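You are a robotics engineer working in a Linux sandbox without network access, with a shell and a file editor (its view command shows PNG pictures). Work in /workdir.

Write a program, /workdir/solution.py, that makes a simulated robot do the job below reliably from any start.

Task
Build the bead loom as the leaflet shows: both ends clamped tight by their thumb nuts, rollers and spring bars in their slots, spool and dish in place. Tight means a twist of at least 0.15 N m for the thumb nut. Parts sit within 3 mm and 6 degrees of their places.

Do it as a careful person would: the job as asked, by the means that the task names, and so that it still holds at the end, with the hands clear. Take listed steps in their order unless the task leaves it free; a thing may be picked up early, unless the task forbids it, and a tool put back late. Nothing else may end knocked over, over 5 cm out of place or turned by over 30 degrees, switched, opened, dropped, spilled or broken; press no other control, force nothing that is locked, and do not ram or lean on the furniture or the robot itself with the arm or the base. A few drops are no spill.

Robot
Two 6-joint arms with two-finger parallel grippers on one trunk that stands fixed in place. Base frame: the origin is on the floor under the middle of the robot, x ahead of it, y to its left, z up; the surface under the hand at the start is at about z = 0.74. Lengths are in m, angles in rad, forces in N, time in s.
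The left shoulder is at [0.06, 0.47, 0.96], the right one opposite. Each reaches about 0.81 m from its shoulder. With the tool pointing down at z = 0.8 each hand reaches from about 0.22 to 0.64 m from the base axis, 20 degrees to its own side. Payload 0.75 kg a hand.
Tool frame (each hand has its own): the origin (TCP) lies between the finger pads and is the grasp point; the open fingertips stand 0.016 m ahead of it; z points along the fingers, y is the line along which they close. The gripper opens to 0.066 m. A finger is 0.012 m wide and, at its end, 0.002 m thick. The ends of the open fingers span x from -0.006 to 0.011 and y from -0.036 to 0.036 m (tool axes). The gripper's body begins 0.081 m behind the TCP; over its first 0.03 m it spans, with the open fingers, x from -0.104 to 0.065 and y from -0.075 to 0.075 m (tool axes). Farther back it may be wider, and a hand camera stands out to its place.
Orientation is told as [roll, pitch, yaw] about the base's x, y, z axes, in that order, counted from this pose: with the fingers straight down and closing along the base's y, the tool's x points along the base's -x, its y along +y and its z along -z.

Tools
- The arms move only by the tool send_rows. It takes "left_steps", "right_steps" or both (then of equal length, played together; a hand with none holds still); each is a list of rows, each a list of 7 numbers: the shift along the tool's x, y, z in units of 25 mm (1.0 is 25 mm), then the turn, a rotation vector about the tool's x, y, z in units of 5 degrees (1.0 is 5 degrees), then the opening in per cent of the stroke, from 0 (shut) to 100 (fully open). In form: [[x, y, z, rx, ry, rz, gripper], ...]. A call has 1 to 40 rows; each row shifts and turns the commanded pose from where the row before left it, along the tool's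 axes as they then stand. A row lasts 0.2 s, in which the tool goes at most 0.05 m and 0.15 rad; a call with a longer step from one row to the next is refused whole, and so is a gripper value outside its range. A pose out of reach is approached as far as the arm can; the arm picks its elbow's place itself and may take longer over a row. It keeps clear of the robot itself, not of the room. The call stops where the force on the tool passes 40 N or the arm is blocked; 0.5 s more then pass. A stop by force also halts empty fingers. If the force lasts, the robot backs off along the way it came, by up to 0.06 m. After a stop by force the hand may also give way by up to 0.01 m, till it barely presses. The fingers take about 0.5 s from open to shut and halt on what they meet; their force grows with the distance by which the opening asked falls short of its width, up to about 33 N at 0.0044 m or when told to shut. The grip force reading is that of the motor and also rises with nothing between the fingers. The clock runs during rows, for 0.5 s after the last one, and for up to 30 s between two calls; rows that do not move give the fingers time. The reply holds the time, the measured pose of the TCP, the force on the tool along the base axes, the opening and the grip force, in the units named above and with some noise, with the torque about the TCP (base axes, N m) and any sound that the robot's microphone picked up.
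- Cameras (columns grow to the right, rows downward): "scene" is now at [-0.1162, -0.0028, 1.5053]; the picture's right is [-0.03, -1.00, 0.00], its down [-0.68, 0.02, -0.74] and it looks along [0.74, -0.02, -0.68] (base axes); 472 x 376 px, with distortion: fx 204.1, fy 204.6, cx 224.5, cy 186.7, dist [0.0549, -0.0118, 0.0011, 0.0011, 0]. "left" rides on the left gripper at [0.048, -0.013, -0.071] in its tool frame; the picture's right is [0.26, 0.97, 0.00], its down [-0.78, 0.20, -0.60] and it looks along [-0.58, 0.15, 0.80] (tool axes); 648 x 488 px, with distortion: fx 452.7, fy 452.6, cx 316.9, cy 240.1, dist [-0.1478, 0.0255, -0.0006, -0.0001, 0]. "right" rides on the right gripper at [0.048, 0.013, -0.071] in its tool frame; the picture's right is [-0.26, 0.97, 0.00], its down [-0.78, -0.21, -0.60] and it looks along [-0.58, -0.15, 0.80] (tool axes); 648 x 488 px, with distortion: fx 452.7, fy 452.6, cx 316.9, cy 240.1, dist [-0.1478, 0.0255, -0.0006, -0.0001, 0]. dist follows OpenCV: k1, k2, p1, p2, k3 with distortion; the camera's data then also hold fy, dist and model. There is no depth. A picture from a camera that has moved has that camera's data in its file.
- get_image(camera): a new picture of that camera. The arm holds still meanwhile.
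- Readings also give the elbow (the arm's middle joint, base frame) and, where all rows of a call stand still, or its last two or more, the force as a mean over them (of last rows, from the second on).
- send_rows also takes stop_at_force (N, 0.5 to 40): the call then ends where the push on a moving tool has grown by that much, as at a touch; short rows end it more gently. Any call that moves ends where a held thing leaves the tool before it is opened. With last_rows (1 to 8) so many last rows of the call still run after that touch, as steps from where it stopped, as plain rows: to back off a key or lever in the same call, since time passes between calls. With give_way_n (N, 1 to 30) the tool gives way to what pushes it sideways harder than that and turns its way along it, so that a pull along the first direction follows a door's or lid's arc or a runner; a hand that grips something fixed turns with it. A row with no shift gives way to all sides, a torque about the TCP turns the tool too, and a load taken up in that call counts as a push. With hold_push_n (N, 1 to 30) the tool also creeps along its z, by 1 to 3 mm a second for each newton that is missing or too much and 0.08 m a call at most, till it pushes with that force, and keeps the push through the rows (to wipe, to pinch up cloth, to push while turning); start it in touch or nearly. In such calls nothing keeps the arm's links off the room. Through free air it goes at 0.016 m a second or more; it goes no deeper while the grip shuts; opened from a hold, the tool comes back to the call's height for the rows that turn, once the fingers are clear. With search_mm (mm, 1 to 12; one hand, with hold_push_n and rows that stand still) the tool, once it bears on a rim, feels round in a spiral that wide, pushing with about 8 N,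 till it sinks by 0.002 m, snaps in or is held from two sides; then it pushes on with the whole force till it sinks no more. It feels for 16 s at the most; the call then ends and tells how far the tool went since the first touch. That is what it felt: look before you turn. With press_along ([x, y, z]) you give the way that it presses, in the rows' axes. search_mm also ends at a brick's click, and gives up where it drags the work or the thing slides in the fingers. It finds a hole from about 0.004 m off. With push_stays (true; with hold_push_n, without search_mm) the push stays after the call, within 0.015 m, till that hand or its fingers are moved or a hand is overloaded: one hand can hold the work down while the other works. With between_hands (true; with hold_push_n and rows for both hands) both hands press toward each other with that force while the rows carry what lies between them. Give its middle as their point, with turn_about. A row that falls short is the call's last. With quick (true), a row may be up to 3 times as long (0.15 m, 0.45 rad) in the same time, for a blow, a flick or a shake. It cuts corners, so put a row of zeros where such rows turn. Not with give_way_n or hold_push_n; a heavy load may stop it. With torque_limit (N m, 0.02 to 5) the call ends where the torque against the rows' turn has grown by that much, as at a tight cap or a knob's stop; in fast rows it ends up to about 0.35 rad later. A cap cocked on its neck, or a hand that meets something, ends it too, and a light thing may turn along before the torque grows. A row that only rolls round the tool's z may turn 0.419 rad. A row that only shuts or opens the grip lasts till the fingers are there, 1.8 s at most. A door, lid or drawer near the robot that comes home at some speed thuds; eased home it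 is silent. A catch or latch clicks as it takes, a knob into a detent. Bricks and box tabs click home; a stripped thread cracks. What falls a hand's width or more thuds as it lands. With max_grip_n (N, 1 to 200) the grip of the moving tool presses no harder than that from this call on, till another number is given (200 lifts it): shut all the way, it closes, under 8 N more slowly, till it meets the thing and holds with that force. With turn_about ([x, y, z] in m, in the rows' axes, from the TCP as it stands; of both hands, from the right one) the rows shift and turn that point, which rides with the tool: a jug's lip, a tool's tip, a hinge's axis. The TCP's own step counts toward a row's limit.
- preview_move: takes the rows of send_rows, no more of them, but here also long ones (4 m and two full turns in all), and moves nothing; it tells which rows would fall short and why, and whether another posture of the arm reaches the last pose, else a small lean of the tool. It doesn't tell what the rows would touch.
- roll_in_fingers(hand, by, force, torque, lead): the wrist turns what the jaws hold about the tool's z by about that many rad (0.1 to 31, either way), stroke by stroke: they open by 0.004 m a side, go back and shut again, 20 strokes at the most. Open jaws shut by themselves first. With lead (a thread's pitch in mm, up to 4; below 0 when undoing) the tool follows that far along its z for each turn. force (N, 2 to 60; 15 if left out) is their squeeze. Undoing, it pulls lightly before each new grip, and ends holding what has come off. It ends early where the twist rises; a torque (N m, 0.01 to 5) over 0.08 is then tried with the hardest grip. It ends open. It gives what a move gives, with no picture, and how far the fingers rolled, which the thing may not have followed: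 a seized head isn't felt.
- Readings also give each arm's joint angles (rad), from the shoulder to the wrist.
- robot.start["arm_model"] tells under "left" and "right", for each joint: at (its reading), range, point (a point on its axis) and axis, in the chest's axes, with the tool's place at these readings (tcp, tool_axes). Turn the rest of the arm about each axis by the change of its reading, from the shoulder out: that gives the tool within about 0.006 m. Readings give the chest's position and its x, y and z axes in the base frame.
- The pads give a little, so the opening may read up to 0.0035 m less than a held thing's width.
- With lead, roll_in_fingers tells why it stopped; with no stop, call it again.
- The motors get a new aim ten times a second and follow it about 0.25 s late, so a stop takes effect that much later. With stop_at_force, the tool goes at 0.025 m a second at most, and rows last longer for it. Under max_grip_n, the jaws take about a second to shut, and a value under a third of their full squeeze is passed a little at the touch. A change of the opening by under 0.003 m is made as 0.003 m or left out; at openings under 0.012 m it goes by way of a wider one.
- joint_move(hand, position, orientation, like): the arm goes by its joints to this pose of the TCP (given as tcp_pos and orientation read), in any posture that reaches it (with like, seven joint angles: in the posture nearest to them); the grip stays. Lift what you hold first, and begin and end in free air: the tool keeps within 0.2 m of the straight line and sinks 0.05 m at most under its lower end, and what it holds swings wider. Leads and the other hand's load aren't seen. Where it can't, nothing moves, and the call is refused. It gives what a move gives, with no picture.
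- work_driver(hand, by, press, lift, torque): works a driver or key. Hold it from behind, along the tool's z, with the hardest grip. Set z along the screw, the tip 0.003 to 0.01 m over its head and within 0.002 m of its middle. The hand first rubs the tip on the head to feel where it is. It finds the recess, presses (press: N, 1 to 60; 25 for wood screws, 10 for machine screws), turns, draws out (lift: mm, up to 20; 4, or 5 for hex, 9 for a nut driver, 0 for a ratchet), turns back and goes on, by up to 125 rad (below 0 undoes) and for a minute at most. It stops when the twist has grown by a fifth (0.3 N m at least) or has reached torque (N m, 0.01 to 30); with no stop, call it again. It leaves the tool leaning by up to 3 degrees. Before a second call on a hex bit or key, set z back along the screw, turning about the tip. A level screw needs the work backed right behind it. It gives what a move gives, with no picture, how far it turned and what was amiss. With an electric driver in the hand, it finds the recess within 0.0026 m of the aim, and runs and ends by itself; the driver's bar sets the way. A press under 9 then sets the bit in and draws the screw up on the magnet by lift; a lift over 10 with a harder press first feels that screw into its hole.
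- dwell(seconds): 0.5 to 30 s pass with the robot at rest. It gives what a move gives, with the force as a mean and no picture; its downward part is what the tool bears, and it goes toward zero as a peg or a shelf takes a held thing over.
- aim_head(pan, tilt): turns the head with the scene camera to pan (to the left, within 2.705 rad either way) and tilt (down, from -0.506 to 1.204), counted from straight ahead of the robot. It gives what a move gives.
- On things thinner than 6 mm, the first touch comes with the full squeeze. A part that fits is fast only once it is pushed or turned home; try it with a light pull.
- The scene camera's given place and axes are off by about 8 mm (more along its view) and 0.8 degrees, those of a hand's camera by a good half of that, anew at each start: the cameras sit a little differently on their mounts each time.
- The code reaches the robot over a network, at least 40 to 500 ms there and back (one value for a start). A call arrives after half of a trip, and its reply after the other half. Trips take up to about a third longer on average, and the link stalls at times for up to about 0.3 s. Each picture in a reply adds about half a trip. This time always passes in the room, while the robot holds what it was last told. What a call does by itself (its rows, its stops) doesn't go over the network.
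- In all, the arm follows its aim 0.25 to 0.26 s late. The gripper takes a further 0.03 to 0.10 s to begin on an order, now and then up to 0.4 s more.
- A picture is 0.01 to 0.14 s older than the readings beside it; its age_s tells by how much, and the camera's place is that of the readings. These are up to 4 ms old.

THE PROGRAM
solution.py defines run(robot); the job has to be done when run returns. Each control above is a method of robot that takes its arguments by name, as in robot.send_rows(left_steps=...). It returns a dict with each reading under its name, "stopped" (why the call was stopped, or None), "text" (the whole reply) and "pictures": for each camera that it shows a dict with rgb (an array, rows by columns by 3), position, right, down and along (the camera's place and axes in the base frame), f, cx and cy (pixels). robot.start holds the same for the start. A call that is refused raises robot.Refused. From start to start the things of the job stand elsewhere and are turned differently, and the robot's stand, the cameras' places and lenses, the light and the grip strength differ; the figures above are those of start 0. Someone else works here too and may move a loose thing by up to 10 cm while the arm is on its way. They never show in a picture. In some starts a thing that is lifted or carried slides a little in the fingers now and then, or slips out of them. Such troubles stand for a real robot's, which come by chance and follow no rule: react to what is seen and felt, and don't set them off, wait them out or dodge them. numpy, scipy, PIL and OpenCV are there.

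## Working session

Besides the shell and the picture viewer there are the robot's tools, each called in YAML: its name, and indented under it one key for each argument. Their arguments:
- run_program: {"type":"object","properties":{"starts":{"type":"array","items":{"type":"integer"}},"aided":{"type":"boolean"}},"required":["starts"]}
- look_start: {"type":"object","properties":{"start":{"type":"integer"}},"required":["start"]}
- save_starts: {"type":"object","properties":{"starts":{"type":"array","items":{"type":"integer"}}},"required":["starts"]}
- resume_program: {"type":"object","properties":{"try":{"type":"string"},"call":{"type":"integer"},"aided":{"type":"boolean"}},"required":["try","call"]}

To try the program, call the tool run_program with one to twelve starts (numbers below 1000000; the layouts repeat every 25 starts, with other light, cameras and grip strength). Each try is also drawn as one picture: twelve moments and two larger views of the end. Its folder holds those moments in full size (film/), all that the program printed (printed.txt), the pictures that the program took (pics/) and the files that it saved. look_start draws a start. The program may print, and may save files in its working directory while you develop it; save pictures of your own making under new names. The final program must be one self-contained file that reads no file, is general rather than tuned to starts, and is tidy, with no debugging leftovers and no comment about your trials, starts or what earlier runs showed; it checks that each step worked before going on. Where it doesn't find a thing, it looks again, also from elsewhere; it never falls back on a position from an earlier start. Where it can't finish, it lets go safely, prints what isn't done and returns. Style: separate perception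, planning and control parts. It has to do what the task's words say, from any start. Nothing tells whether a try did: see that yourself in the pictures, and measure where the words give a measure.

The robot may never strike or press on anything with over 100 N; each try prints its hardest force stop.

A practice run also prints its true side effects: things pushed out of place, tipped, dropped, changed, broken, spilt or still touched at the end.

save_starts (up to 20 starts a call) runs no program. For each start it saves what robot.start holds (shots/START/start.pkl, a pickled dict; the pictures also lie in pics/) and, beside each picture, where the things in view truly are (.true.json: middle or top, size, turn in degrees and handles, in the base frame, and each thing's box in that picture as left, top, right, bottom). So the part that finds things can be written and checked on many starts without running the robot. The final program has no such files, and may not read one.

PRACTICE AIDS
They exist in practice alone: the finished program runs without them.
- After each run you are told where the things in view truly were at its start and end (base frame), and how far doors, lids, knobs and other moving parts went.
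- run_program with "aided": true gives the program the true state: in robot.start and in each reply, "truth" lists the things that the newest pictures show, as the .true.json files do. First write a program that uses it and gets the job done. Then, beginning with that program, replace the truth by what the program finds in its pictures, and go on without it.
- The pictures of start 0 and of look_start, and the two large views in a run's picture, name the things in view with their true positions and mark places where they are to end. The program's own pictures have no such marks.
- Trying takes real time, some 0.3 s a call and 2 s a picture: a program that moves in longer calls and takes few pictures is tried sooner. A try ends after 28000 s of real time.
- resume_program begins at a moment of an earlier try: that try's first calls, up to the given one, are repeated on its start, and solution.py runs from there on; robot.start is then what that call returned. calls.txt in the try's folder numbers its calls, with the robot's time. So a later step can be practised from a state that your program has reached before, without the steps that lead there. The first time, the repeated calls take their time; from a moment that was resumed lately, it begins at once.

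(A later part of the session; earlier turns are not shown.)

run_program:
  starts: [1,3,4,5]

```text
start 1: the program ran to its end; ended at 628 s after 405 calls; force stops 0; side effects: loom dish is still touched; picture: runs/018_start1/film.png
truly, at the start (base frame, m): bead loom board middle [0.468, -0.02, 0.763], turned 171.0 degrees; bead loom end middle [0.436, 0.263, 0.771], turned 175.0 degrees; warp roller middle [0.586, 0.295, 0.756], turned -103.0 degrees; spring bar middle [0.577, 0.258, 0.755], turned -103.0 degrees; bead loom end middle [0.35, -0.258, 0.771], turned 52.0 degrees; warp roller middle [0.569, 0.221, 0.756], turned -103.0 degrees; spring bar middle [0.561, 0.184, 0.755], turned -103.0 degrees; bead dish middle [0.52, -0.342, 0.751], turned 7.0 degrees; warp spool middle [0.62, -0.156, 0.757], turned 44.0 degrees; thumb nut middle [0.519, -0.145, 0.747], turned 143.0 degrees; thumb nut middle [0.542, -0.211, 0.747], turned -132.0 degrees; roller rest middle [0.573, 0.239, 0.752], turned -103.0 degrees
truly, at the end (base frame, m): bead loom board middle [0.338, 0.133, 0.763], turned 113.0 degrees; bead loom end middle [0.297, 0.227, 0.792], turned 112.0 degrees; warp roller middle [0.281, 0.266, 0.79], turned -68.0 degrees; spring bar middle [0.293, 0.236, 0.816], turned -68.0 degrees; bead loom end middle [0.377, 0.039, 0.792], turned -66.0 degrees; warp roller middle [0.395, 0.001, 0.79], turned -66.0 degrees; spring bar middle [0.381, 0.03, 0.816], turned -66.0 degrees; bead dish middle [0.334, 0.169, 0.85], turned 170.0 degrees; warp spool middle [0.304, 0.119, 0.777], turned 76.0 degrees; thumb nut middle [0.519, -0.145, 0.747], turned 143.0 degrees; thumb nut middle [0.542, -0.211, 0.747], turned -132.0 degrees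; roller rest middle [0.573, 0.242, 0.752], turned -101.0 degrees
191 290s SETBACK the end doesn't go in
403 624s SETBACK the board isn't where it was
405 628s self.recover()
    ~~~~~~~~~~~~^^
  File "solution.py", line 1844, in g
    r=f(self,*a,**k)
  File "solution.py", line 1797, in recover
    spots = list(table_spots(world, thing, arm, arm))
  File "solution.py", line 1127, in table_spots
    costs += np.linalg.norm(places - world.board.frame[:2, 3], axis=1)
                                     ^^^^^^^^^^^
  File "solution.py", line 845, in board
    return self.all("board")[0]
           ~~~~~~~~~~~~~~~~~^^^
IndexError: list index out of range

start 3: the program ran to its end; ended at 444 s after 277 calls; force stops 0; side effects: loom dish is still touched; picture: runs/018_start3/film.png
truly, at the start (base frame, m): bead loom board middle [0.467, 0.02, 0.763], turned 28.0 degrees; bead loom end middle [0.406, 0.262, 0.771], turned 76.0 degrees; warp roller middle [0.623, 0.341, 0.756], turned -99.0 degrees; spring bar middle [0.618, 0.304, 0.755], turned -99.0 degrees; bead loom end middle [0.364, -0.212, 0.771], turned -53.0 degrees; warp roller middle [0.612, 0.266, 0.756], turned -99.0 degrees; spring bar middle [0.606, 0.229, 0.755], turned -99.0 degrees; bead dish middle [0.737, -0.216, 0.751], turned 179.0 degrees; warp spool middle [0.685, -0.156, 0.757], turned 172.0 degrees; thumb nut middle [0.473, -0.201, 0.747], turned 145.0 degrees; thumb nut middle [0.54, -0.196, 0.747], turned -143.0 degrees; loom peg middle [0.469, -0.788, 0.776], turned -90.0 degrees; loom peg middle [0.469, -0.832, 0.776], turned -90.0 degrees; loom peg middle [0.513, -0.788, 0.776], turned -90.0 degrees; loom peg middle [0.513, -0.832, 0.776], turned -90.0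 degrees; loom peg middle [0.557, -0.788, 0.776], turned -90.0 degrees
truly, at the end (base frame, m): bead loom board middle [0.396, 0.044, 0.763], turned 32.0 degrees; bead loom end middle [0.482, 0.099, 0.792], turned 32.0 degrees; warp roller middle [0.275, -0.034, 0.79], turned -147.0 degrees; spring bar middle [0.301, -0.016, 0.816], turned -147.0 degrees; bead loom end middle [0.31, -0.01, 0.792], turned -147.0 degrees; warp roller middle [0.518, 0.12, 0.79], turned -148.0 degrees; spring bar middle [0.491, 0.103, 0.816], turned -148.0 degrees; bead dish middle [0.384, -0.003, 0.855], turned -57.0 degrees; warp spool middle [0.377, 0.074, 0.777], turned 165.0 degrees; thumb nut middle [0.473, -0.201, 0.747], turned 145.0 degrees; thumb nut middle [0.54, -0.196, 0.747], turned -143.0 degrees; roller rest middle [0.611, 0.286, 0.752], turned -100.0 degrees; bead loom leaflet middle [0.814, 0.114, 0.873], turned -92.0 degrees
259 407s SETBACK no room to grip the dish
275 441s SETBACK the board isn't where it was
277 444s self.recover()
    ~~~~~~~~~~~~^^
  File "solution.py", line 1844, in g
    r=f(self,*a,**k)
  File "solution.py", line 1797, in recover
    spots = list(table_spots(world, thing, arm, arm))
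  File "solution.py", line 1127, in table_spots
    costs += np.linalg.norm(places - world.board.frame[:2, 3], axis=1)
                                     ^^^^^^^^^^^
  File "solution.py", line 845, in board
    return self.all("board")[0]
           ~~~~~~~~~~~~~~~~~^^^
IndexError: list index out of range

start 4: the program ran to its end; ended at 721 s after 506 calls; force stops 0; side effects: none; picture: runs/018_start4/film.png
truly, at the start (base frame, m): bead loom board middle [0.478, 0.11, 0.763], turned 91.0 degrees; bead loom end middle [0.346, 0.377, 0.771], turned 3.0 degrees; warp roller middle [0.63, 0.406, 0.756], turned -78.0 degrees; spring bar middle [0.638, 0.369, 0.755], turned -78.0 degrees; bead loom end middle [0.415, -0.258, 0.771], turned -20.0 degrees; warp roller middle [0.646, 0.332, 0.756], turned -78.0 degrees; spring bar middle [0.654, 0.294, 0.755], turned -78.0 degrees; bead dish middle [0.649, -0.2, 0.751], turned -82.0 degrees; warp spool middle [0.549, -0.137, 0.757], turned -74.0 degrees; thumb nut middle [0.577, 0.066, 0.747], turned -142.0 degrees; thumb nut middle [0.513, -0.217, 0.747], turned 148.0 degrees; roller rest middle [0.642, 0.35, 0.752], turned -78.0 degrees
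truly, at the end (base frame, m): bead loom board middle [0.427, 0.077, 0.763], turned 50.0 degrees; bead loom end middle [0.492, 0.155, 0.792], turned 50.0 degrees; warp roller middle [0.335, -0.033, 0.79], turned -130.0 degrees; spring bar middle [0.499, 0.163, 0.816], turned -130.0 degrees; bead loom end middle [0.362, -0.001, 0.792], turned -130.0 degrees; warp roller middle [0.52, 0.187, 0.79], turned -130.0 degrees; spring bar middle [0.355, -0.008, 0.816], turned -130.0 degrees; bead dish middle [0.448, 0.061, 0.764], turned 17.0 degrees; warp spool middle [0.4, 0.101, 0.777], turned -45.0 degrees; thumb nut middle [0.577, 0.066, 0.747], turned -142.0 degrees; thumb nut middle [0.513, -0.217, 0.747], turned 148.0 degrees; loom peg middle [0.469, -0.688, 0.776], turned -90.0 degrees; roller rest middle [0.638, 0.35, 0.752], turned -76.0 degrees; loom peg middle [0.513, -0.688, 0.776], turned -90.0 degrees; loom peg middle [0.469, -0.732, 0.776], turned -90.0 degrees
110 177s SETBACK the end doesn't go in
184 270s SETBACK the end doesn't go in
465 636s SETBACK the dish isn't in its place
505 716s SETBACK a dish can't be found
506 721s undone ['dish']

start 5: the program ran to its end; ended at 755 s after 404 calls; force stops 0; side effects: none; picture: runs/018_start5/film.png
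truly, at the start (base frame, m): bead loom board middle [0.509, 0.035, 0.763], turned 165.0 degrees; bead loom end middle [0.378, 0.308, 0.771], turned 148.0 degrees; warp roller middle [0.567, 0.356, 0.756], turned -113.0 degrees; spring bar middle [0.552, 0.321, 0.755], turned -113.0 degrees; bead loom end middle [0.371, -0.299, 0.771], turned -22.0 degrees; warp roller middle [0.537, 0.287, 0.756], turned -113.0 degrees; spring bar middle [0.522, 0.252, 0.755], turned -113.0 degrees; bead dish middle [0.577, -0.253, 0.751], turned 6.0 degrees; warp spool middle [0.55, -0.123, 0.757], turned 15.0 degrees; thumb nut middle [0.494, -0.24, 0.747], turned -105.0 degrees; thumb nut middle [0.435, -0.163, 0.747], turned 163.0 degrees; roller rest middle [0.544, 0.303, 0.752], turned -113.0 degrees
truly, at the end (base frame, m): bead loom board middle [0.393, 0.042, 0.763], turned -147.0 degrees; bead loom end middle [0.307, -0.013, 0.792], turned -146.0 degrees; warp roller middle [0.272, -0.037, 0.79], turned -146.0 degrees; spring bar middle [0.487, 0.103, 0.816], turned -147.0 degrees; bead loom end middle [0.479, 0.098, 0.792], turned 33.0 degrees; warp roller middle [0.514, 0.12, 0.79], turned -147.0 degrees; spring bar middle [0.299, -0.019, 0.816], turned -146.0 degrees; bead dish middle [0.379, 0.064, 0.764], turned 42.0 degrees; warp spool middle [0.412, 0.012, 0.777], turned 27.0 degrees; thumb nut middle [0.494, -0.24, 0.747], turned -105.0 degrees; thumb nut middle [0.435, -0.163, 0.747], turned 163.0 degrees; roller rest middle [0.542, 0.306, 0.752], turned -113.0 degrees
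305 479s SETBACK the end isn't in its place
344 558s SETBACK a end can't be found
384 668s SETBACK a end can't be found
403 750s SETBACK the end isn't where it was
404 755s undone ['end', 'roller', 'bar']
```

```bash
cd /workdir; L(){ awk -v a=$2 -v b=$3 '$1>=a && $1<=b' runs/$1/log.txt | cut -c1-135; }; L 018_start1 140 192; echo; L 018_start4 72 111
```

```text
140 214s   go r [388.5   17.73 850.17] err [ 0.62 -1.98 -1.77 -0.59  0.42 -0.48] F [-6.5, -8.2, 0.0] w57.1
141 216s   go r [387.98  17.91 833.78] err [ 0.1  -1.8  -0.15 -0.14  0.04 -0.21] F [0.3, -1.4, 2.8] w57.1
142 216s   fit 142 end held m0.68 e0.68 p0.92 s0.89 [ 0.03 -0.01  0.03  0.07  0.04  0.04]
142 216s INSERT right end[380.5  36.  760.1] 
143 218s   go r [386.73  17.54 824.57] err [-1.12 -2.16 -2.39 -0.51  0.7   0.09] F [-5.9, -9.6, 0.8] w57.1
144 219s   go r [387.81  19.89 824.48] err [-0.04  0.2  -2.48 -0.07 -0.01  0.04] F [4.3, 4.0, -3.6] w57.1
145 221s   go r [388.49  21.62 820.83] err [ 0.64  1.93  5.35  0.7  -0.47  0.67] F [-2.4, -3.9, 7.0] w57.1
146 223s   go r [388.35  19.38 824.61] err [ 0.5  -0.31 -0.22 -0.4   0.02 -0.04] F [-0.3, -1.5, -6.1] w57.1
147 225s   go r [388.6   20.29 818.46] err [ 0.75  0.59  2.84  0.28 -0.08  0.14] F [-8.6, -12.6, 4.8] w57.4
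148 226s   go r [390.17  18.85 813.87] err [ 2.31 -0.84  4.41  0.16 -0.09  0.78] F [0.8, -2.9, 8.1] w57.1
149 227s   go r [390.95  17.93 811.09] err [ 3.09 -1.76  6.22  0.01 -0.03  0.71] F [-3.2, -7.6, 11.6] w57.1
150 228s   go r [391.09  18.06 810.87] err [ 3.24 -1.64  8.79  0.36 -0.24  0.64] F [1.9, -2.5, 16.8] w57.1
151 230s   go r [389.    16.93 811.25] err [ 1.1  -2.21 -3.62 -0.58  0.22 -0.86] F [5.2, 4.9, -5.5] w57.1
152 232s   go r [390.4   17.97 810.91] err [ 2.5  -1.17  8.66  0.24 -0.38  0.23] F [-8.4, -14.6, 12.0] w57.1
153 233s   go r [390.39  17.92 811.22] err [ 2.07 -2.39 -3.69 -0.38  0.17 -0.12] F [-6.4, -10.5, 1.9] w57.1
154 235s   go r [390.84  18.25 810.91] err [ 2.51 -2.06  8.69  0.06 -0.27  0.37] F [-2.6, -8.1, 13.3] w57.1
155 236s   go r [378.74  26.15 817.04] err [-8.18  6.62  2.13  0.52 -0.29  0.72] F [8.3, 10.8, -4.1] w57.1
156 239s   go r [383.69  21.68 813.07] err [-3.23  2.16  5.03  0.11  0.07  0.18] F [-3.2, -3.7, 5.4] w57.1
157 240s   go r [384.06  21.59 812.56] err [-2.86  2.06  8.49  0.24  0.06  0.06] F [-5.9, -6.5, 8.9] w57.1
158 241s   go r [390.56  15.62 813.11] err [ 1.78 -3.48 -3.45 -0.37  0.45 -0.83] F [-8.8, -10.6, 0.0] w57.1
159 242s   go r [390.58  17.41 810.41] err [ 1.8  -1.69  6.3  -0.48  0.4  -0.61] F [-10.3, -16.5, 6.3] w57.1
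160 243s   go r [390.78  17.82 810.32] err [ 2.   -1.28  8.91 -0.39  0.21 -0.38] F [1.8, -4.0, 11.3] w57.1
161 245s   go r [387.03  22.48 813.59] err [-0.5   1.6  -0.73  0.03 -0.2   0.32] F [10.4, 13.4, -5.1] w57.1
162 247s   go r [388.34  23.62 812.55] err [ 0.8   2.74  7.97  0.7  -0.56  0.12] F [1.0, 2.3, 4.2] w57.1
163 248s   go r [387.71  19.58 817.48] err [ 0.47  1.09  0.93  0.06  0.03 -0.42] F [10.1, 11.9, -4.4] w57.1
164 250s   go r [387.57  17.95 811.72] err [ 0.34 -0.55  3.24 -0.22  0.11 -0.24] F [-9.0, -9.5, 2.3] w57.1
165 251s   go r [388.35  18.56 811.21] err [ 1.12  0.06  8.49 -0.03 -0.04 -0.06] F [-3.2, -3.8, 8.6] w57.1
166 253s   go r [389.28  20.26 815.55] err [ 0.06  0.07  0.34  0.15  0.25 -0.44] F [-5.5, -6.9, -0.8] w57.1
167 254s   go r [390.25  20.47 811.88] err [ 1.03  0.28  5.33  0.2  -0.14 -0.41] F [5.0, 3.8, 6.2] w57.1
168 255s   go r [390.63  20.78 811.67] err [ 1.41  0.59  8.79  0.37 -0.24 -0.45] F [4.2, 3.0, 10.2] w57.1
169 257s   go r [380.68  25.4  815.46] err [-5.74  5.12 -0.21  0.13 -0.15  1.07] F [9.8, 13.6, -4.8] w57.1
170 259s   go r [384.79  20.56 812.48] err [-1.63  0.27  6.02  0.04  0.07  0.75] F [-1.8, -1.0, 5.2] w57.1
171 260s   go r [385.05  20.56 812.14] err [-1.37  0.27  8.67  0.16  0.39  0.03] F [-6.9, -8.3, 9.0] w57.1
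172 261s   go r [386.92  17.84 813.92] err [-1.64 -0.35 -2.22 -0.39  0.21 -0.09] F [9.0, 11.3, -4.1] w57.1
173 263s   go r [388.83  17.46 811.12] err [ 0.28 -0.74  6.19 -0.01 -0.08  0.04] F [1.0, 1.7, 7.3] w57.1
174 264s   go r [389.13  17.56 811.02] err [ 0.58 -0.64  8.9  -0.01 -0.09 -0.07] F [-4.3, -6.2, 9.4] w57.1
175 266s   go r [385.53  22.98 814.56] err [-2.85  1.63 -0.46  0.09  0.1  -0.07] F [-4.1, -5.0, 0.7] w57.1
176 267s   go r [386.6   23.26 812.53] err [-1.77  1.91  6.98  0.18  0.16  0.11] F [-8.1, -9.0, 4.5] w57.1
177 268s   go r [388.63  23.58 812.29] err [ 0.26  2.23  8.76  0.66  0.07 -0.01] F [4.8, 5.2, 9.6] w57.1
178 270s   go r [389.18  18.98 817.57] err [ 2.91  0.2   1.28  0.2  -0.01 -0.22] F [9.0, 12.3, -4.9] w57.1
179 272s   go r [386.39  15.73 811.95] err [ 0.11 -3.05  3.38 -0.58  0.37 -0.3 ] F [-6.9, -9.6, 2.3] w57.1
180 273s   go r [386.96  16.44 811.24] err [ 0.69 -2.33  8.29 -0.33  0.08  0.12] F [-3.0, -8.0, 9.4] w57.1
181 274s   go r [385.65  21.88 816.97] err [-4.07  2.6   1.72  0.08 -0.05  0.57] F [-8.6, -11.8, -0.6] w57.1
182 276s   go r [391.55  18.64 811.79] err [ 1.84 -0.64  3.82  0.03 -0.06  0.07] F [-3.6, -4.0, 1.8] w57.1
183 277s   go r [392.5   19.68 811.18] err [ 2.79  0.39  8.39  0.41 -0.33 -0.31] F [3.7, 2.2, 8.5] w57.1
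184 279s   go r [383.7   18.94 813.66] err [-3.01 -2.38 -1.51 -0.89  0.33 -0.13] F [6.6, 7.7, -5.6] w57.1
185 281s   go r [384.08  21.06 812.56] err [-2.63 -0.25  7.9   0.    0.31  0.02] F [-4.6, -5.7, 8.0] w57.1
186 283s   go r [388.47  17.   819.3 ] err [ 0.88 -0.66  2.74  0.16 -0.04 -0.61] F [11.7, 14.8, -3.4] w57.1
187 285s   go r [384.9   15.42 811.65] err [-2.69 -2.24  1.35 -0.68  0.46  0.13] F [-6.8, -8.7, 3.0] w57.1
188 286s   go r [386.25  16.43 811.12] err [-1.34 -1.22  8.47 -0.24  0.14  0.64] F [-6.9, -10.5, 10.7] w57.1
189 288s   go r [391.32  20.15 814.88] err [ 1.84 -0.92 -0.25 -0.07  0.    0.07] F [-9.6, -12.4, 0.9] w57.1
190 289s   go r [391.74  20.06 811.38] err [ 2.26 -1.    5.5   0.23 -0.23 -0.16] F [-2.5, -5.2, 5.9] w57.1
191 290s   go r [391.82  20.16 811.26] err [ 2.34 -0.9   8.88  0.34 -0.18 -0.16] F [-2.8, -6.6, 10.3] w57.1
191 290s SETBACK the end doesn't go in
191 290s RECOVER
192 292s   go r [386.75  24.19 869.48] err [-5.07  4.03 -0.52  0.21 -0.26  0.46] F [0.7, 1.7, -5.3] w57.1

72 129s   go l [485.63 228.32 810.57] err [ 1.17  4.19  8.79  0.28  0.16 -0.34] F [-12.3, 10.6, 18.3] w57.1
73 130s   go l [482.61 227.71 811.09] err [-1.84  3.59 -3.47  0.55  0.73  1.05] F [4.1, -0.3, -5.8] w57.1
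74 132s   go l [485.72 227.12 811.1 ] err [ 1.26  2.99  9.01  0.1  -0.   -0.05] F [-15.2, 12.2, 23.3] w57.3
75 133s   go l [481.33 219.43 814.02] err [-3.17 -4.15 -1.08  0.06  0.19  0.24] F [2.1, -0.1, -6.7] w57.1
76 135s   go l [484.86 218.77 813.22] err [ 0.35 -4.81  8.2  -0.7  -0.37 -0.23] F [-9.2, 5.8, 15.7] w57.1
77 136s   go l [486.59 224.4  817.99] err [ 1.66 -0.34  0.77 -0.06 -0.52 -0.06] F [9.4, -5.5, -4.8] w57.1
78 138s   go l [485.2  224.21 812.14] err [ 0.28 -0.53  3.15 -0.29 -0.08 -0.29] F [-4.4, 3.5, 10.1] w57.1
79 139s   go l [485.71 224.22 811.95] err [ 0.78 -0.52  8.81 -0.4  -0.14 -0.23] F [-6.1, 3.7, 17.3] w57.1
80 140s   go l [481.35 221.85 814.16] err [-2.17 -2.11 -1.8   0.34  0.48  0.18] F [1.5, -1.4, -6.3] w57.1
81 142s   go l [484.06 222.25 812.65] err [ 0.55 -1.71  7.49 -0.01 -0.24 -0.46] F [-7.7, 3.3, 13.2] w57.1
82 143s   go l [484.38 222.39 812.6 ] err [-1.01 -1.15 -4.06 -0.03  0.28 -0.17] F [-6.9, 3.4, 6.3] w57.1
83 144s   go l [485.48 222.48 812.21] err [ 0.09 -1.06  8.62 -0.02  0.11 -0.17] F [-3.7, 2.3, 18.8] w57.1
84 145s   go l [488.52 226.04 816.05] err [ 4.39  0.73 -0.16 -0.57 -0.94  0.57] F [10.2, -5.5, -3.8] w57.1
85 147s   go l [485.1  225.68 811.77] err [ 0.96  0.37  4.72 -0.07 -0.51  0.34] F [-0.3, 0.7, 9.7] w57.1
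86 148s   go l [485.3  225.78 811.67] err [ 1.17  0.47  8.9  -0.07 -0.52  0.23] F [-5.3, 4.5, 16.7] w57.1
87 148s   go l [485.6  225.7  811.79] err [ 1.77  2.77 -3.89  0.2   0.12  0.12] F [-5.5, 5.8, 8.9] w57.1
88 149s   go l [485.6  225.9  811.69] err [1.77 2.97 8.9  0.2  0.12 0.12] F [-4.8, 5.4, 15.4] w57.1
89 150s   go l [481.67 221.78 812.46] err [-4.16 -2.85 -3.23  0.07  0.57 -0.11] F [7.9, -4.2, -6.0] w57.1
90 152s   go l [483.37 222.07 812.23] err [-2.45 -2.56  8.77 -0.13  0.05 -0.46] F [-13.1, 4.8, 20.2] w57.1
91 154s   go l [485.9  224.43 818.77] err [ 2.88 -0.29  2.54 -0.19 -0.29  0.35] F [7.5, -4.2, -4.8] w57.1
92 155s   go l [480.59 225.88 811.55] err [-2.43  1.16  1.78  0.36  0.41  0.07] F [-5.0, 3.9, 8.0] w57.1
93 156s   go l [481.09 225.88 811.34] err [-1.92  1.16  8.79  0.36  0.47 -0.05] F [-11.6, 8.2, 20.2] w57.1
94 157s   go l [483.88 222.89 812.57] err [-1.28  0.26 -2.77  0.08  0.46 -0.16] F [-9.3, 5.3, 2.0] w57.1
95 158s   go l [485.17 222.18 812.01] err [ 0.02 -0.46  8.45 -0.02  0.11 -0.34] F [-2.8, 2.9, 17.0] w57.1
96 160s   go l [485.81 226.53 818.26] err [ 0.83  0.74  2.24 -0.01 -0.35  0.06] F [7.5, -4.9, -5.5] w57.1
97 162s   go l [483.62 226.82 811.5 ] err [-1.36  1.03  2.25 -0.02  0.05  0.06] F [-0.2, 2.2, 8.0] w57.1
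98 163s   go l [484.32 226.71 811.12] err [-0.66  0.92  8.62 -0.07 -0.12 -0.06] F [-4.2, 3.4, 18.6] w57.1
99 163s   go l [484.62 226.82 811.28] err [ 1.74  3.61 -3.84  0.1   0.17 -0.05] F [-4.6, 6.2, 11.0] w57.1
100 164s   go l [484.71 226.9  811.09] err [1.83 3.69 8.81 0.2  0.06 0.23] F [-2.8, 5.1, 17.5] w57.1
101 165s   go l [483.91 226.81 811.23] err [-2.41  3.09 -3.85  0.36  0.47  0.24] F [-7.2, 5.6, 2.6] w57.1
102 166s   go l [485.62 227.13 810.73] err [-0.7   3.41  8.49  0.28  0.56 -0.62] F [-15.9, 13.4, 17.5] w57.1
103 167s   go l [481.52 218.12 816.58] err [-1.8  -7.63  1.86 -0.14 -0.23 -0.63] F [8.9, -5.7, -5.4] w57.1
104 169s   go l [480.26 220.75 812.65] err [-3.05 -5.    5.07 -0.31 -0.01 -0.29] F [-9.8, 4.5, 11.6] w57.1
105 170s   go l [480.57 220.87 812.56] err [-2.75 -4.88  8.91 -0.42 -0.01 -0.23] F [-8.1, 3.2, 19.9] w57.1
106 171s   go l [484.08 225.18 813.54] err [-0.11  3.09 -3.01  0.58  0.37  0.47] F [-7.8, 4.1, 1.0] w57.1
107 172s   go l [485.89 224.28 811.8 ] err [1.69 2.2  7.26 0.19 0.07 0.35] F [-2.6, 6.0, 17.2] w57.1
108 174s   go l [485.92 226.16 816.19] err [-0.16  0.66  0.39 -0.09  0.28  0.47] F [6.9, -5.2, -5.4] w57.1
109 176s   go l [484.78 224.47 811.71] err [-1.3  -1.03  4.52  0.21  0.   -0.17] F [-1.6, 3.0, 7.9] w57.1
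110 177s   go l [485.31 224.51 811.52] err [-0.78 -0.99  8.82 -0.18  0.04 -0.17] F [-7.4, 4.1, 18.0] w57.1
110 177s SETBACK the end doesn't go in
110 177s RECOVER
111 178s   go l [487.49 226.33 870.99] err [ 2.18  1.81  0.99  0.   -0.06  0.42] F [1.0, -0.6, -5.2] w57.1
```

```bash
cd /workdir; for s in 1 3 4 5; do echo == $s; grep -E "^[0-9]+ [0-9]+s (CARRY|SLIDE|SETB|SEARCH|send_rows)" runs/018_start$s/log.txt | cut -c1-130; done; ls -la --time-style=full-iso runs/018_*/log.txt
```

```text
== 1
51 99s CARRY_OUT left end[439.8 264.6 740. ]->end[369.8  -6.4 760. ] cost 0.0 lean 0
76 134s SLIDE_BOARD left end[370.2  -6.1 760.4]  
127 191s CARRY_OUT right end[ 350.1 -259.9  740. ]->end[379.3  34.5 760. ] cost 0.5 lean -15
191 290s SETBACK the end doesn't go in
203 311s CARRY_OUT right end[ 295. -105.  740.]->end[380.5  36.  760.1] cost 0.5 lean -15
259 395s CARRY_OUT left roller[590.8 297.6 757. ]->roller[285.1 264.8 789.3] cost 0.8 lean 0
286 437s CARRY_OUT left roller[575.  222.6 756.6]->roller[392.   -3.2 789.5] cost 1.0 lean 8
310 472s CARRY_OUT left bar[584.1 259.9 755.9]->bar[296.6 234.9 815.2] cost 0.3 lean 0
332 503s CARRY_OUT left bar[568.2 185.  755.6]->bar[380.   27.  816.1] cost 0.6 lean 8
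355 536s CARRY_OUT right spool[ 625.5 -158.2  739.5]->spool[307.6 117.6 760.3] cost 0.3 lean 20
393 596s CARRY_OUT right dish[ 521.3 -340.8  740.1]->dish[364.6 142.5 755.3] cost 1.1 lean 35
403 624s SETBACK the board isn't where it was
== 3
51 109s CARRY_OUT right end[ 362.  -211.6  740. ]->end[375.1 -27.5 760. ] cost 0.0 lean 0
75 146s SLIDE_BOARD left end[375.1 -28.  759.8]  
106 187s CARRY_OUT left end[403.  265.8 740. ]->end[479.   97.1 759.9] cost 0.0 lean 0
130 222s CARRY_OUT left roller[620.8 346.6 756.1]->roller[271.9 -34.2 790.5] cost 0.8 lean 8
156 259s CARRY_OUT left roller[608.4 270.  755.9]->roller[512.7 123.1 789.8] cost 0.9 lean 8
180 293s CARRY_OUT left bar[615.5 308.6 755. ]->bar[296.7 -14.5 815.5] cost 0.6 lean 0
205 327s CARRY_OUT left bar[604.3 232.1 755.1]->bar[486.3 105.2 815.3] cost 0.7 lean 8
232 362s CARRY_OUT right spool[ 685.7 -155.4  739.3]->spool[373.4  74.2 760.1] cost 0.9 lean 40
257 400s CARRY_OUT right dish[ 735.7 -215.9  740.9]->dish[408.4  22.2 755. ] cost 2.3 lean 45
259 407s SETBACK no room to grip the dish
263 413s CARRY_OUT right dish[ 734.5 -214.9  741.4]->dish[408.4  22.2 755. ] cost 2.6 lean 50
275 441s SETBACK the board isn't where it was
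== 4
51 101s CARRY_OUT left end[353.6 376.4 740. ]->end[485.3 210.  760. ] cost 0.0 lean 0
110 177s SETBACK the end doesn't go in
122 194s CARRY_OUT left end[325.  60. 740.]->end[485.  208.9 759.5] cost 0.0 lean 0
184 270s SETBACK the end doesn't go in
196 289s CARRY_OUT left end[325.  60. 740.]->end[485.4 208.3 759.8] cost 0.0 lean 0
222 321s SLIDE_BOARD left end[483.8 209.7 759.1]  
254 356s CARRY_OUT right end[ 420.  -260.8  740. ]->end[366.9  -4.9 760.1] cost 0.1 lean 0
279 390s CARRY_OUT left roller[654.9 332.  756.3]->roller[525.4 181.9 789.2] cost 1.2 lean 15
306 424s SEARCH 
316 440s CARRY_OUT left roller[640.8 403.  756.3]->roller[339.5 -38.3 789.6] cost 0.8 lean 8
340 471s CARRY_OUT left bar[647.8 369.3 755.6]->bar[505.  158.1 815.8] cost 0.6 lean 8
364 500s CARRY_OUT left bar[663.7 294.1 754.8]->bar[358.8 -12.  815.8] cost 1.5 lean 15
411 558s CARRY_OUT right spool[ 555.8 -140.5  739.6]->spool[405.6  95.2 759.5] cost 0.5 lean 28
436 588s CARRY_OUT right dish[ 654.9 -203.5  740.2]->dish[453.8  57.3 754.7] cost 1.3 lean 35
465 636s SETBACK the dish isn't in its place
469 640s SEARCH 
505 716s SETBACK a dish can't be found
== 5
51 108s CARRY_OUT left end[386.7 310.9 740. ]->end[414.3  60.2 760. ] cost 0.0 lean 0
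75 142s SLIDE_BOARD left end[414.4  60.1 760.1]  
113 184s CARRY_OUT right end[ 372.5 -300.4  740. ]->end[280. 105. 740.] cost 2.8 lean -12
132 222s CARRY_OUT left end[280. 105. 740.]->end[482.8  95.9 760.1] cost 0.1 lean 0
156 265s CARRY_OUT left roller[575.1 359.9 756.6]->roller[275.6 -36.6 790.4] cost 0.8 lean 8
178 298s CARRY_OUT left roller[545.2 289.3 756.3]->roller[516.8 120.5 789.6] cost 0.8 lean 8
200 329s CARRY_OUT left bar[530.9 254.2 755.6]->bar[302.3 -19.2 815.5] cost 0.3 lean 0
222 359s CARRY_OUT left bar[560.6 324.6 755.2]->bar[490.2 103.  815.2] cost 0.4 lean 0
245 389s CARRY_OUT right spool[ 554.6 -124.9  739.2]->spool[417.1  10.3 760.3] cost 0.1 lean 10
269 421s CARRY_OUT right dish[ 578.2 -256.7  740.3]->dish[382.3  63.3 754.3] cost 0.5 lean 20
305 479s SETBACK the end isn't in its place
309 483s SEARCH 
344 558s SETBACK a end can't be found
348 565s SEARCH 
384 668s SETBACK a end can't be found
388 672s SEARCH 
401 718s CARRY_OUT left end[488.5  97.7 740. ]->end[461.5  68.2 760.7] cost 1.5 lean 0
403 750s SETBACK the end isn't where it was
-rw-r--r-- 1 agent agent 47409 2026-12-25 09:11:55.074656235 +0000 runs/018_start1/log.txt
-rw-r--r-- 1 agent agent 33810 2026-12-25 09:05:02.689444935 +0000 runs/018_start3/log.txt
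-rw-r--r-- 1 agent agent 60595 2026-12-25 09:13:19.015418382 +0000 runs/018_start4/log.txt
-rw-r--r-- 1 agent agent 75303 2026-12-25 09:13:11.603447443 +0000 runs/018_start5/log.txt
```

```bash
cd /workdir; L(){ awk -v a=$2 -v b=$3 '$1>=a && $1<=b' runs/$1/log.txt | cut -c1-135; }; L 018_start4 51 72;  L 018_start4 111 147 | grep -v " go "; L 018_start4 139 147; echo;  L 018_start4 196 222 | grep -v " go "; L 018_start4 209 217; ls runs/018_start4/film; python dev/show.py 018_start4 53 63 66 114
```

```text
51 101s   fit 51 end  m0.82 e0.82 p0.74 s1.00 [ 0.84 -0.2   0.01 -0.09 -0.1  -0.  ]
51 101s   cal [1.5 2.  1.9 1.3 1.9 1.5 1.2 1.4 1.2 2.6 0.9 2.4 1.4 2.7 1.4 1.4]
51 101s   fit 43 roller  m0.00 e0.00 p0.00 s0.00 [0. 0. 0. 0. 0. 0.]
51 101s   fit 45 roller  m0.00 e0.00 p0.00 s0.00 [0. 0. 0. 0. 0. 0.]
51 101s   fit 47 roller  m0.00 e0.00 p0.00 s0.00 [0. 0. 0. 0. 0. 0.]
51 101s CHECKPOINT
51 101s CARRY_OUT left end[353.6 376.4 740. ]->end[485.3 210.  760. ] cost 0.0 lean 0
51 101s TAKE left end[353.6 376.4 740. ] 
52 105s   go r [ 320.82 -381.43 1001.9 ] err [ 0.82 -1.43  1.9   0.16 -0.4  -0.15] F [0.2, -0.2, -3.8] w65.9
53 106s   go l [325.98 355.49 881.61] err [ 2.02 -0.89  2.14 -0.1  -0.37 -0.11] F [0.6, 0.2, 3.3] w65.9
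54 106s   fit 54 end  m0.77 e0.77 p0.87 s0.93 [ 0.75 -2.86  0.05 -0.09 -0.14 -0.38]
55 108s   go l [371.52 373.58 845.81] err [ 1.81 -0.77  1.96  0.06 -0.33 -0.15] F [-5.1, 0.3, 2.0] w65.9
56 109s   go l [372.75 373.75 827.89] err [ 3.04 -0.6   1.03 -0.26 -0.47 -0.37] F [1.1, -0.7, 3.2] w65.9
57 110s   go l [367.65 374.51 825.87] err [-2.06  0.16 -0.99  0.16  0.37  0.24] F [-1.2, 0.7, 2.0] w65.9
58 110s   go l [367.65 375.   824.9 ] err [-2.06  0.65 -1.96  0.15  0.08 -0.39] F [2.3, -2.0, 2.2] w65.9
59 112s   go l [368.48 374.93 786.2 ] err [-1.23  0.58  0.15 -0.05 -0.04  0.23] F [1.3, 0.2, 3.9] w65.9
60 112s   go l [369.08 374.3  780.13] err [-0.63 -0.05 -0.91  0.04  0.37  0.23] F [-3.8, 1.1, 2.9] w65.9
61 114s   grip 0.0 -> 57.1 32.6 [369.48 374.3  780.13]
61 114s LIFT left end[354.3 373.5 740. ]
62 115s   go l [368.46 374.45 807.36] err [-1.01  0.15 -2.77  0.1   0.4  -0.11] F [-0.7, -0.5, -7.7] w57.1
62 115s BRING left end[485.3 210.  760. ]
63 121s   go l [432.49 122.81 863.1 ] err [-2.6  -2.39  0.82 -0.07  0.23 -0.36] F [-3.4, 2.8, 1.3] w57.1
64 121s   fit 64 end held m0.70 e0.70 p0.97 s0.88 [-0.48 -0.5   0.25  0.32 -0.58  0.23]
64 121s   fit 64 board  m0.69 e1.00 p1.00 s0.12 [-0.31 -1.02 -0.83  0.16  0.04  0.  ]
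65 123s   go l [484.31 226.92 848.23] err [-0.13  2.83 -3.32 -0.08  0.26  0.42] F [10.7, -5.6, -3.2] w57.1
66 124s   go l [484.08 223.01 834.69] err [-0.36 -1.09  1.13 -0.29 -0.15 -0.22] F [0.8, 0.2, 2.7] w57.1
67 124s   fit 67 end held m0.72 e0.72 p0.98 s0.88 [ 0.11  0.04 -0.01 -0.01  0.11  0.06]
67 124s INSERT left end[485.  208.9 759.5] 
68 125s   go l [484.18 223.96 827.04] err [-0.27 -0.17  0.47 -0.02 -0.01 -0.16] F [0.7, -0.1, 3.0] w57.1
69 126s   go l [484.98 224.02 819.74] err [ 0.53 -0.11  1.7  -0.   -0.13 -0.45] F [0.3, 0.8, 7.3] w57.3
70 127s   go l [485.31 227.2  813.29] err [ 0.85  3.07  2.55  0.35 -0.01 -0.68] F [-2.2, 3.1, 8.0] w57.3
71 128s   go l [485.62 228.1  810.77] err [ 1.16  3.97  6.48  0.4   0.05 -0.4 ] F [-6.9, 5.3, 16.5] w57.1
72 129s   go l [485.63 228.32 810.57] err [ 1.17  4.19  8.79  0.28  0.16 -0.34] F [-12.3, 10.6, 18.3] w57.1
112 179s joint_move {'hand': 'left'} stopped: None 
112 179s BRING left end[325.  60. 740.]
115 186s   fit 115 end held m0.68 e0.68 p0.91 s0.87 [ 5.1   0.25 -3.58 -0.54 11.85  0.18]
115 186s INSERT left end[325.  60. 740.] 
119 191s RELEASE left end[326.4  58.9 739.9]
121 193s   grip 66.0 -> 65.9 0.0 [332.69  48.73 779.92]
122 194s CHECKPOINT
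122 194s CARRY_OUT left end[325.  60. 740.]->end[485.  208.9 759.5] cost 0.0 lean 0
122 194s TAKE left end[325.  60. 740.] 
124 196s   fit 124 end  m0.86 e0.86 p0.79 s0.94 [ 1.4  -0.85 -0.07 -0.13 -0.18  0.16]
130 203s   grip 0.0 -> 57.0 32.7 [335.05  43.7  780.28]
130 203s LIFT left end[326.4  59.2 739.9]
131 204s BRING left end[485.  208.9 759.5]
133 212s   fit 133 end held m0.68 e0.68 p0.99 s0.87 [-0.96 -0.28  0.12 -0.18  0.24 -0.01]
133 212s   fit 133 board  m0.76 e0.89 p0.93 s0.28 [ 0.34 -0.66 -0.4   0.1   0.08 -0.07]
136 215s   fit 136 end held m0.70 e0.70 p0.97 s0.87 [ 0.09  0.02  0.02 -0.01  0.1   0.02]
136 215s INSERT left end[485.4 208.3 759.8] 
139 218s   go l [486.36 227.02 816.63] err [ 1.51  2.09  3.45  0.27 -0.17 -0.23] F [-2.4, 3.2, 8.2] w57.0
140 219s   go l [487.   229.15 811.39] err [ 2.15  4.22  3.76  0.12  0.09 -0.63] F [-1.7, 3.6, 8.7] w57.0
141 220s   go l [487.3  229.35 811.11] err [ 2.45  4.43  8.72  0.01 -0.02 -0.63] F [-3.0, 5.6, 20.6] w57.0
142 221s   go l [479.9  222.24 813.39] err [-4.95 -2.69 -1.72  0.27  0.31  0.3 ] F [9.5, -5.1, -4.5] w57.0
143 223s   go l [482.51 221.84 813.09] err [-2.34 -3.08  8.7  -0.2  -0.35 -0.35] F [-7.5, 3.8, 16.7] w57.0
144 223s   go l [483.23 221.81 813.07] err [-1.66 -2.57 -4.02 -0.15  0.68 -0.27] F [-7.5, 2.0, 6.6] w57.0
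145 224s   go l [484.54 222.5  812.64] err [-0.36 -1.88  8.57 -0.26  0.1  -0.11] F [-2.3, -1.0, 19.6] w57.0
146 226s   go l [485.18 229.54 814.55] err [-0.14  4.   -2.09  0.46  0.31  0.82] F [7.4, -4.2, -4.3] w57.0
147 227s   go l [485.47 226.42 811.84] err [ 0.15  0.88  6.29 -0.15 -0.12  0.4 ] F [-2.0, 3.0, 14.5] w57.0

196 289s CHECKPOINT
196 289s CARRY_OUT left end[325.  60. 740.]->end[485.4 208.3 759.8] cost 0.0 lean 0
196 289s TAKE left end[325.  60. 740.] 
198 290s   fit 198 end  m0.88 e0.88 p0.70 s0.92 [ 1.32  0.14 -0.09 -0.11 -0.26  0.11]
203 296s   grip 0.0 -> 57.0 32.7 [334.35  44.1  781.09]
203 296s LIFT left end[326.3  60.1 739.9]
204 297s BRING left end[485.4 208.3 759.8]
206 305s   fit 206 end held m0.68 e0.68 p0.97 s0.87 [-0.9  -0.12  0.02 -0.35  0.23  0.26]
206 305s   fit 206 board  m0.82 e0.93 p0.94 s0.30 [ 0.08  0.14 -0.6   0.15 -0.09 -0.04]
209 308s   fit 209 end held m0.71 e0.71 p0.98 s0.87 [ 0.07  0.01  0.03 -0.01  0.09  0.03]
209 308s INSERT left end[485.5 208.4 759.7] 
217 316s RELEASE left end[484.  209.1 759.5]
219 318s   grip 66.0 -> 65.9 0.0 [483.55 226.23 800.99]
220 320s CONFIRM left end[485.5 208.4 759.7]
222 321s   fit 222 board  m0.82 e0.95 p0.90 s0.28 [-1.04  1.12 -0.45 -0.26 -0.2   0.39]
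222 321s   fit 222 end  m0.79 e0.79 p0.94 s0.99 [ 0.22 -0.52  1.26  0.3   0.25  0.12]
222 321s CHECKPOINT
222 321s SLIDE_BOARD left end[483.8 209.7 759.1]  
222 321s TAKE left end[483.8 209.7 759.1] 
209 308s   fit 209 end held m0.71 e0.71 p0.98 s0.87 [ 0.07  0.01  0.03 -0.01  0.09  0.03]
209 308s INSERT left end[485.5 208.4 759.7] 
210 308s   go l [483.95 225.58 826.96] err [-1.    0.27 -0.94 -0.12  0.05 -0.18] F [-5.6, 3.8, 0.2] w57.0
211 310s   go l [485.46 226.55 820.87] err [ 0.51  1.24  2.9  -0.06 -0.12 -0.12] F [-1.2, 1.7, 6.4] w57.0
212 311s   go l [484.05 226.68 810.26] err [-0.9   1.37 -1.61  0.48  0.43  0.35] F [-6.1, 4.4, 1.2] w57.0
213 312s   go l [485.44 224.55 807.35] err [ 0.49 -0.76  6.09 -0.   -0.11 -0.36] F [-4.0, 2.6, 11.4] w57.0
214 313s   go l [485.34 223.84 806.68] err [ 0.38 -1.47  8.33 -0.12 -0.28 -0.25] F [-4.6, 3.4, 14.2] w57.0
215 314s   go l [482.35 225.67 807.66] err [-2.6   0.36 -3.02  0.25  0.59  0.23] F [4.3, -4.0, -7.0] w57.0
216 316s   go l [483.14 223.94 805.64] err [-1.81 -1.37  6.98 -0.08  0.07  0.16] F [-4.8, 1.0, 9.8] w57.0
217 316s   go l [483.46 225.95 800.81] err [-1.49  0.63  3.6  -0.02  0.18  0.22] F [-3.4, 2.0, 10.9] w57.0
217 316s RELEASE left end[484.  209.1 759.5]
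00_0s.png
01_27s.png
02_73s.png
03_101s.png
04_128s.png
05_177s.png
06_223s.png
07_311s.png
08_385s.png
09_477s.png
10_661s.png
11_721s.pngTraceback (most recent call last):
  File "/workdir/dev/show.py", line 17, in <module>
    E=[e for e in F if e['no']==no];v=getview(d,no,E[0] if E else None);im=np.uint8(np.clip(cv2.resize(v.image,None,fx=sc,fy=sc,interpolation=cv2.INTER_CUBIC),0,255))
                                      ~~~~~~~^^^^^^^^^^^^^^^^^^^^^^^^^^
  File "/workdir/dev/show.py", line 5, in getview
    f=fs[calls.index(no)-len(calls)];p=json.load(open(f[:-4]+'.json'));p['rgb']=cv2.imread(f)[...,::-1].copy();v=View(p)
         ~~~~~~~~~~~^^^^
ValueError: 53 is not in list
```

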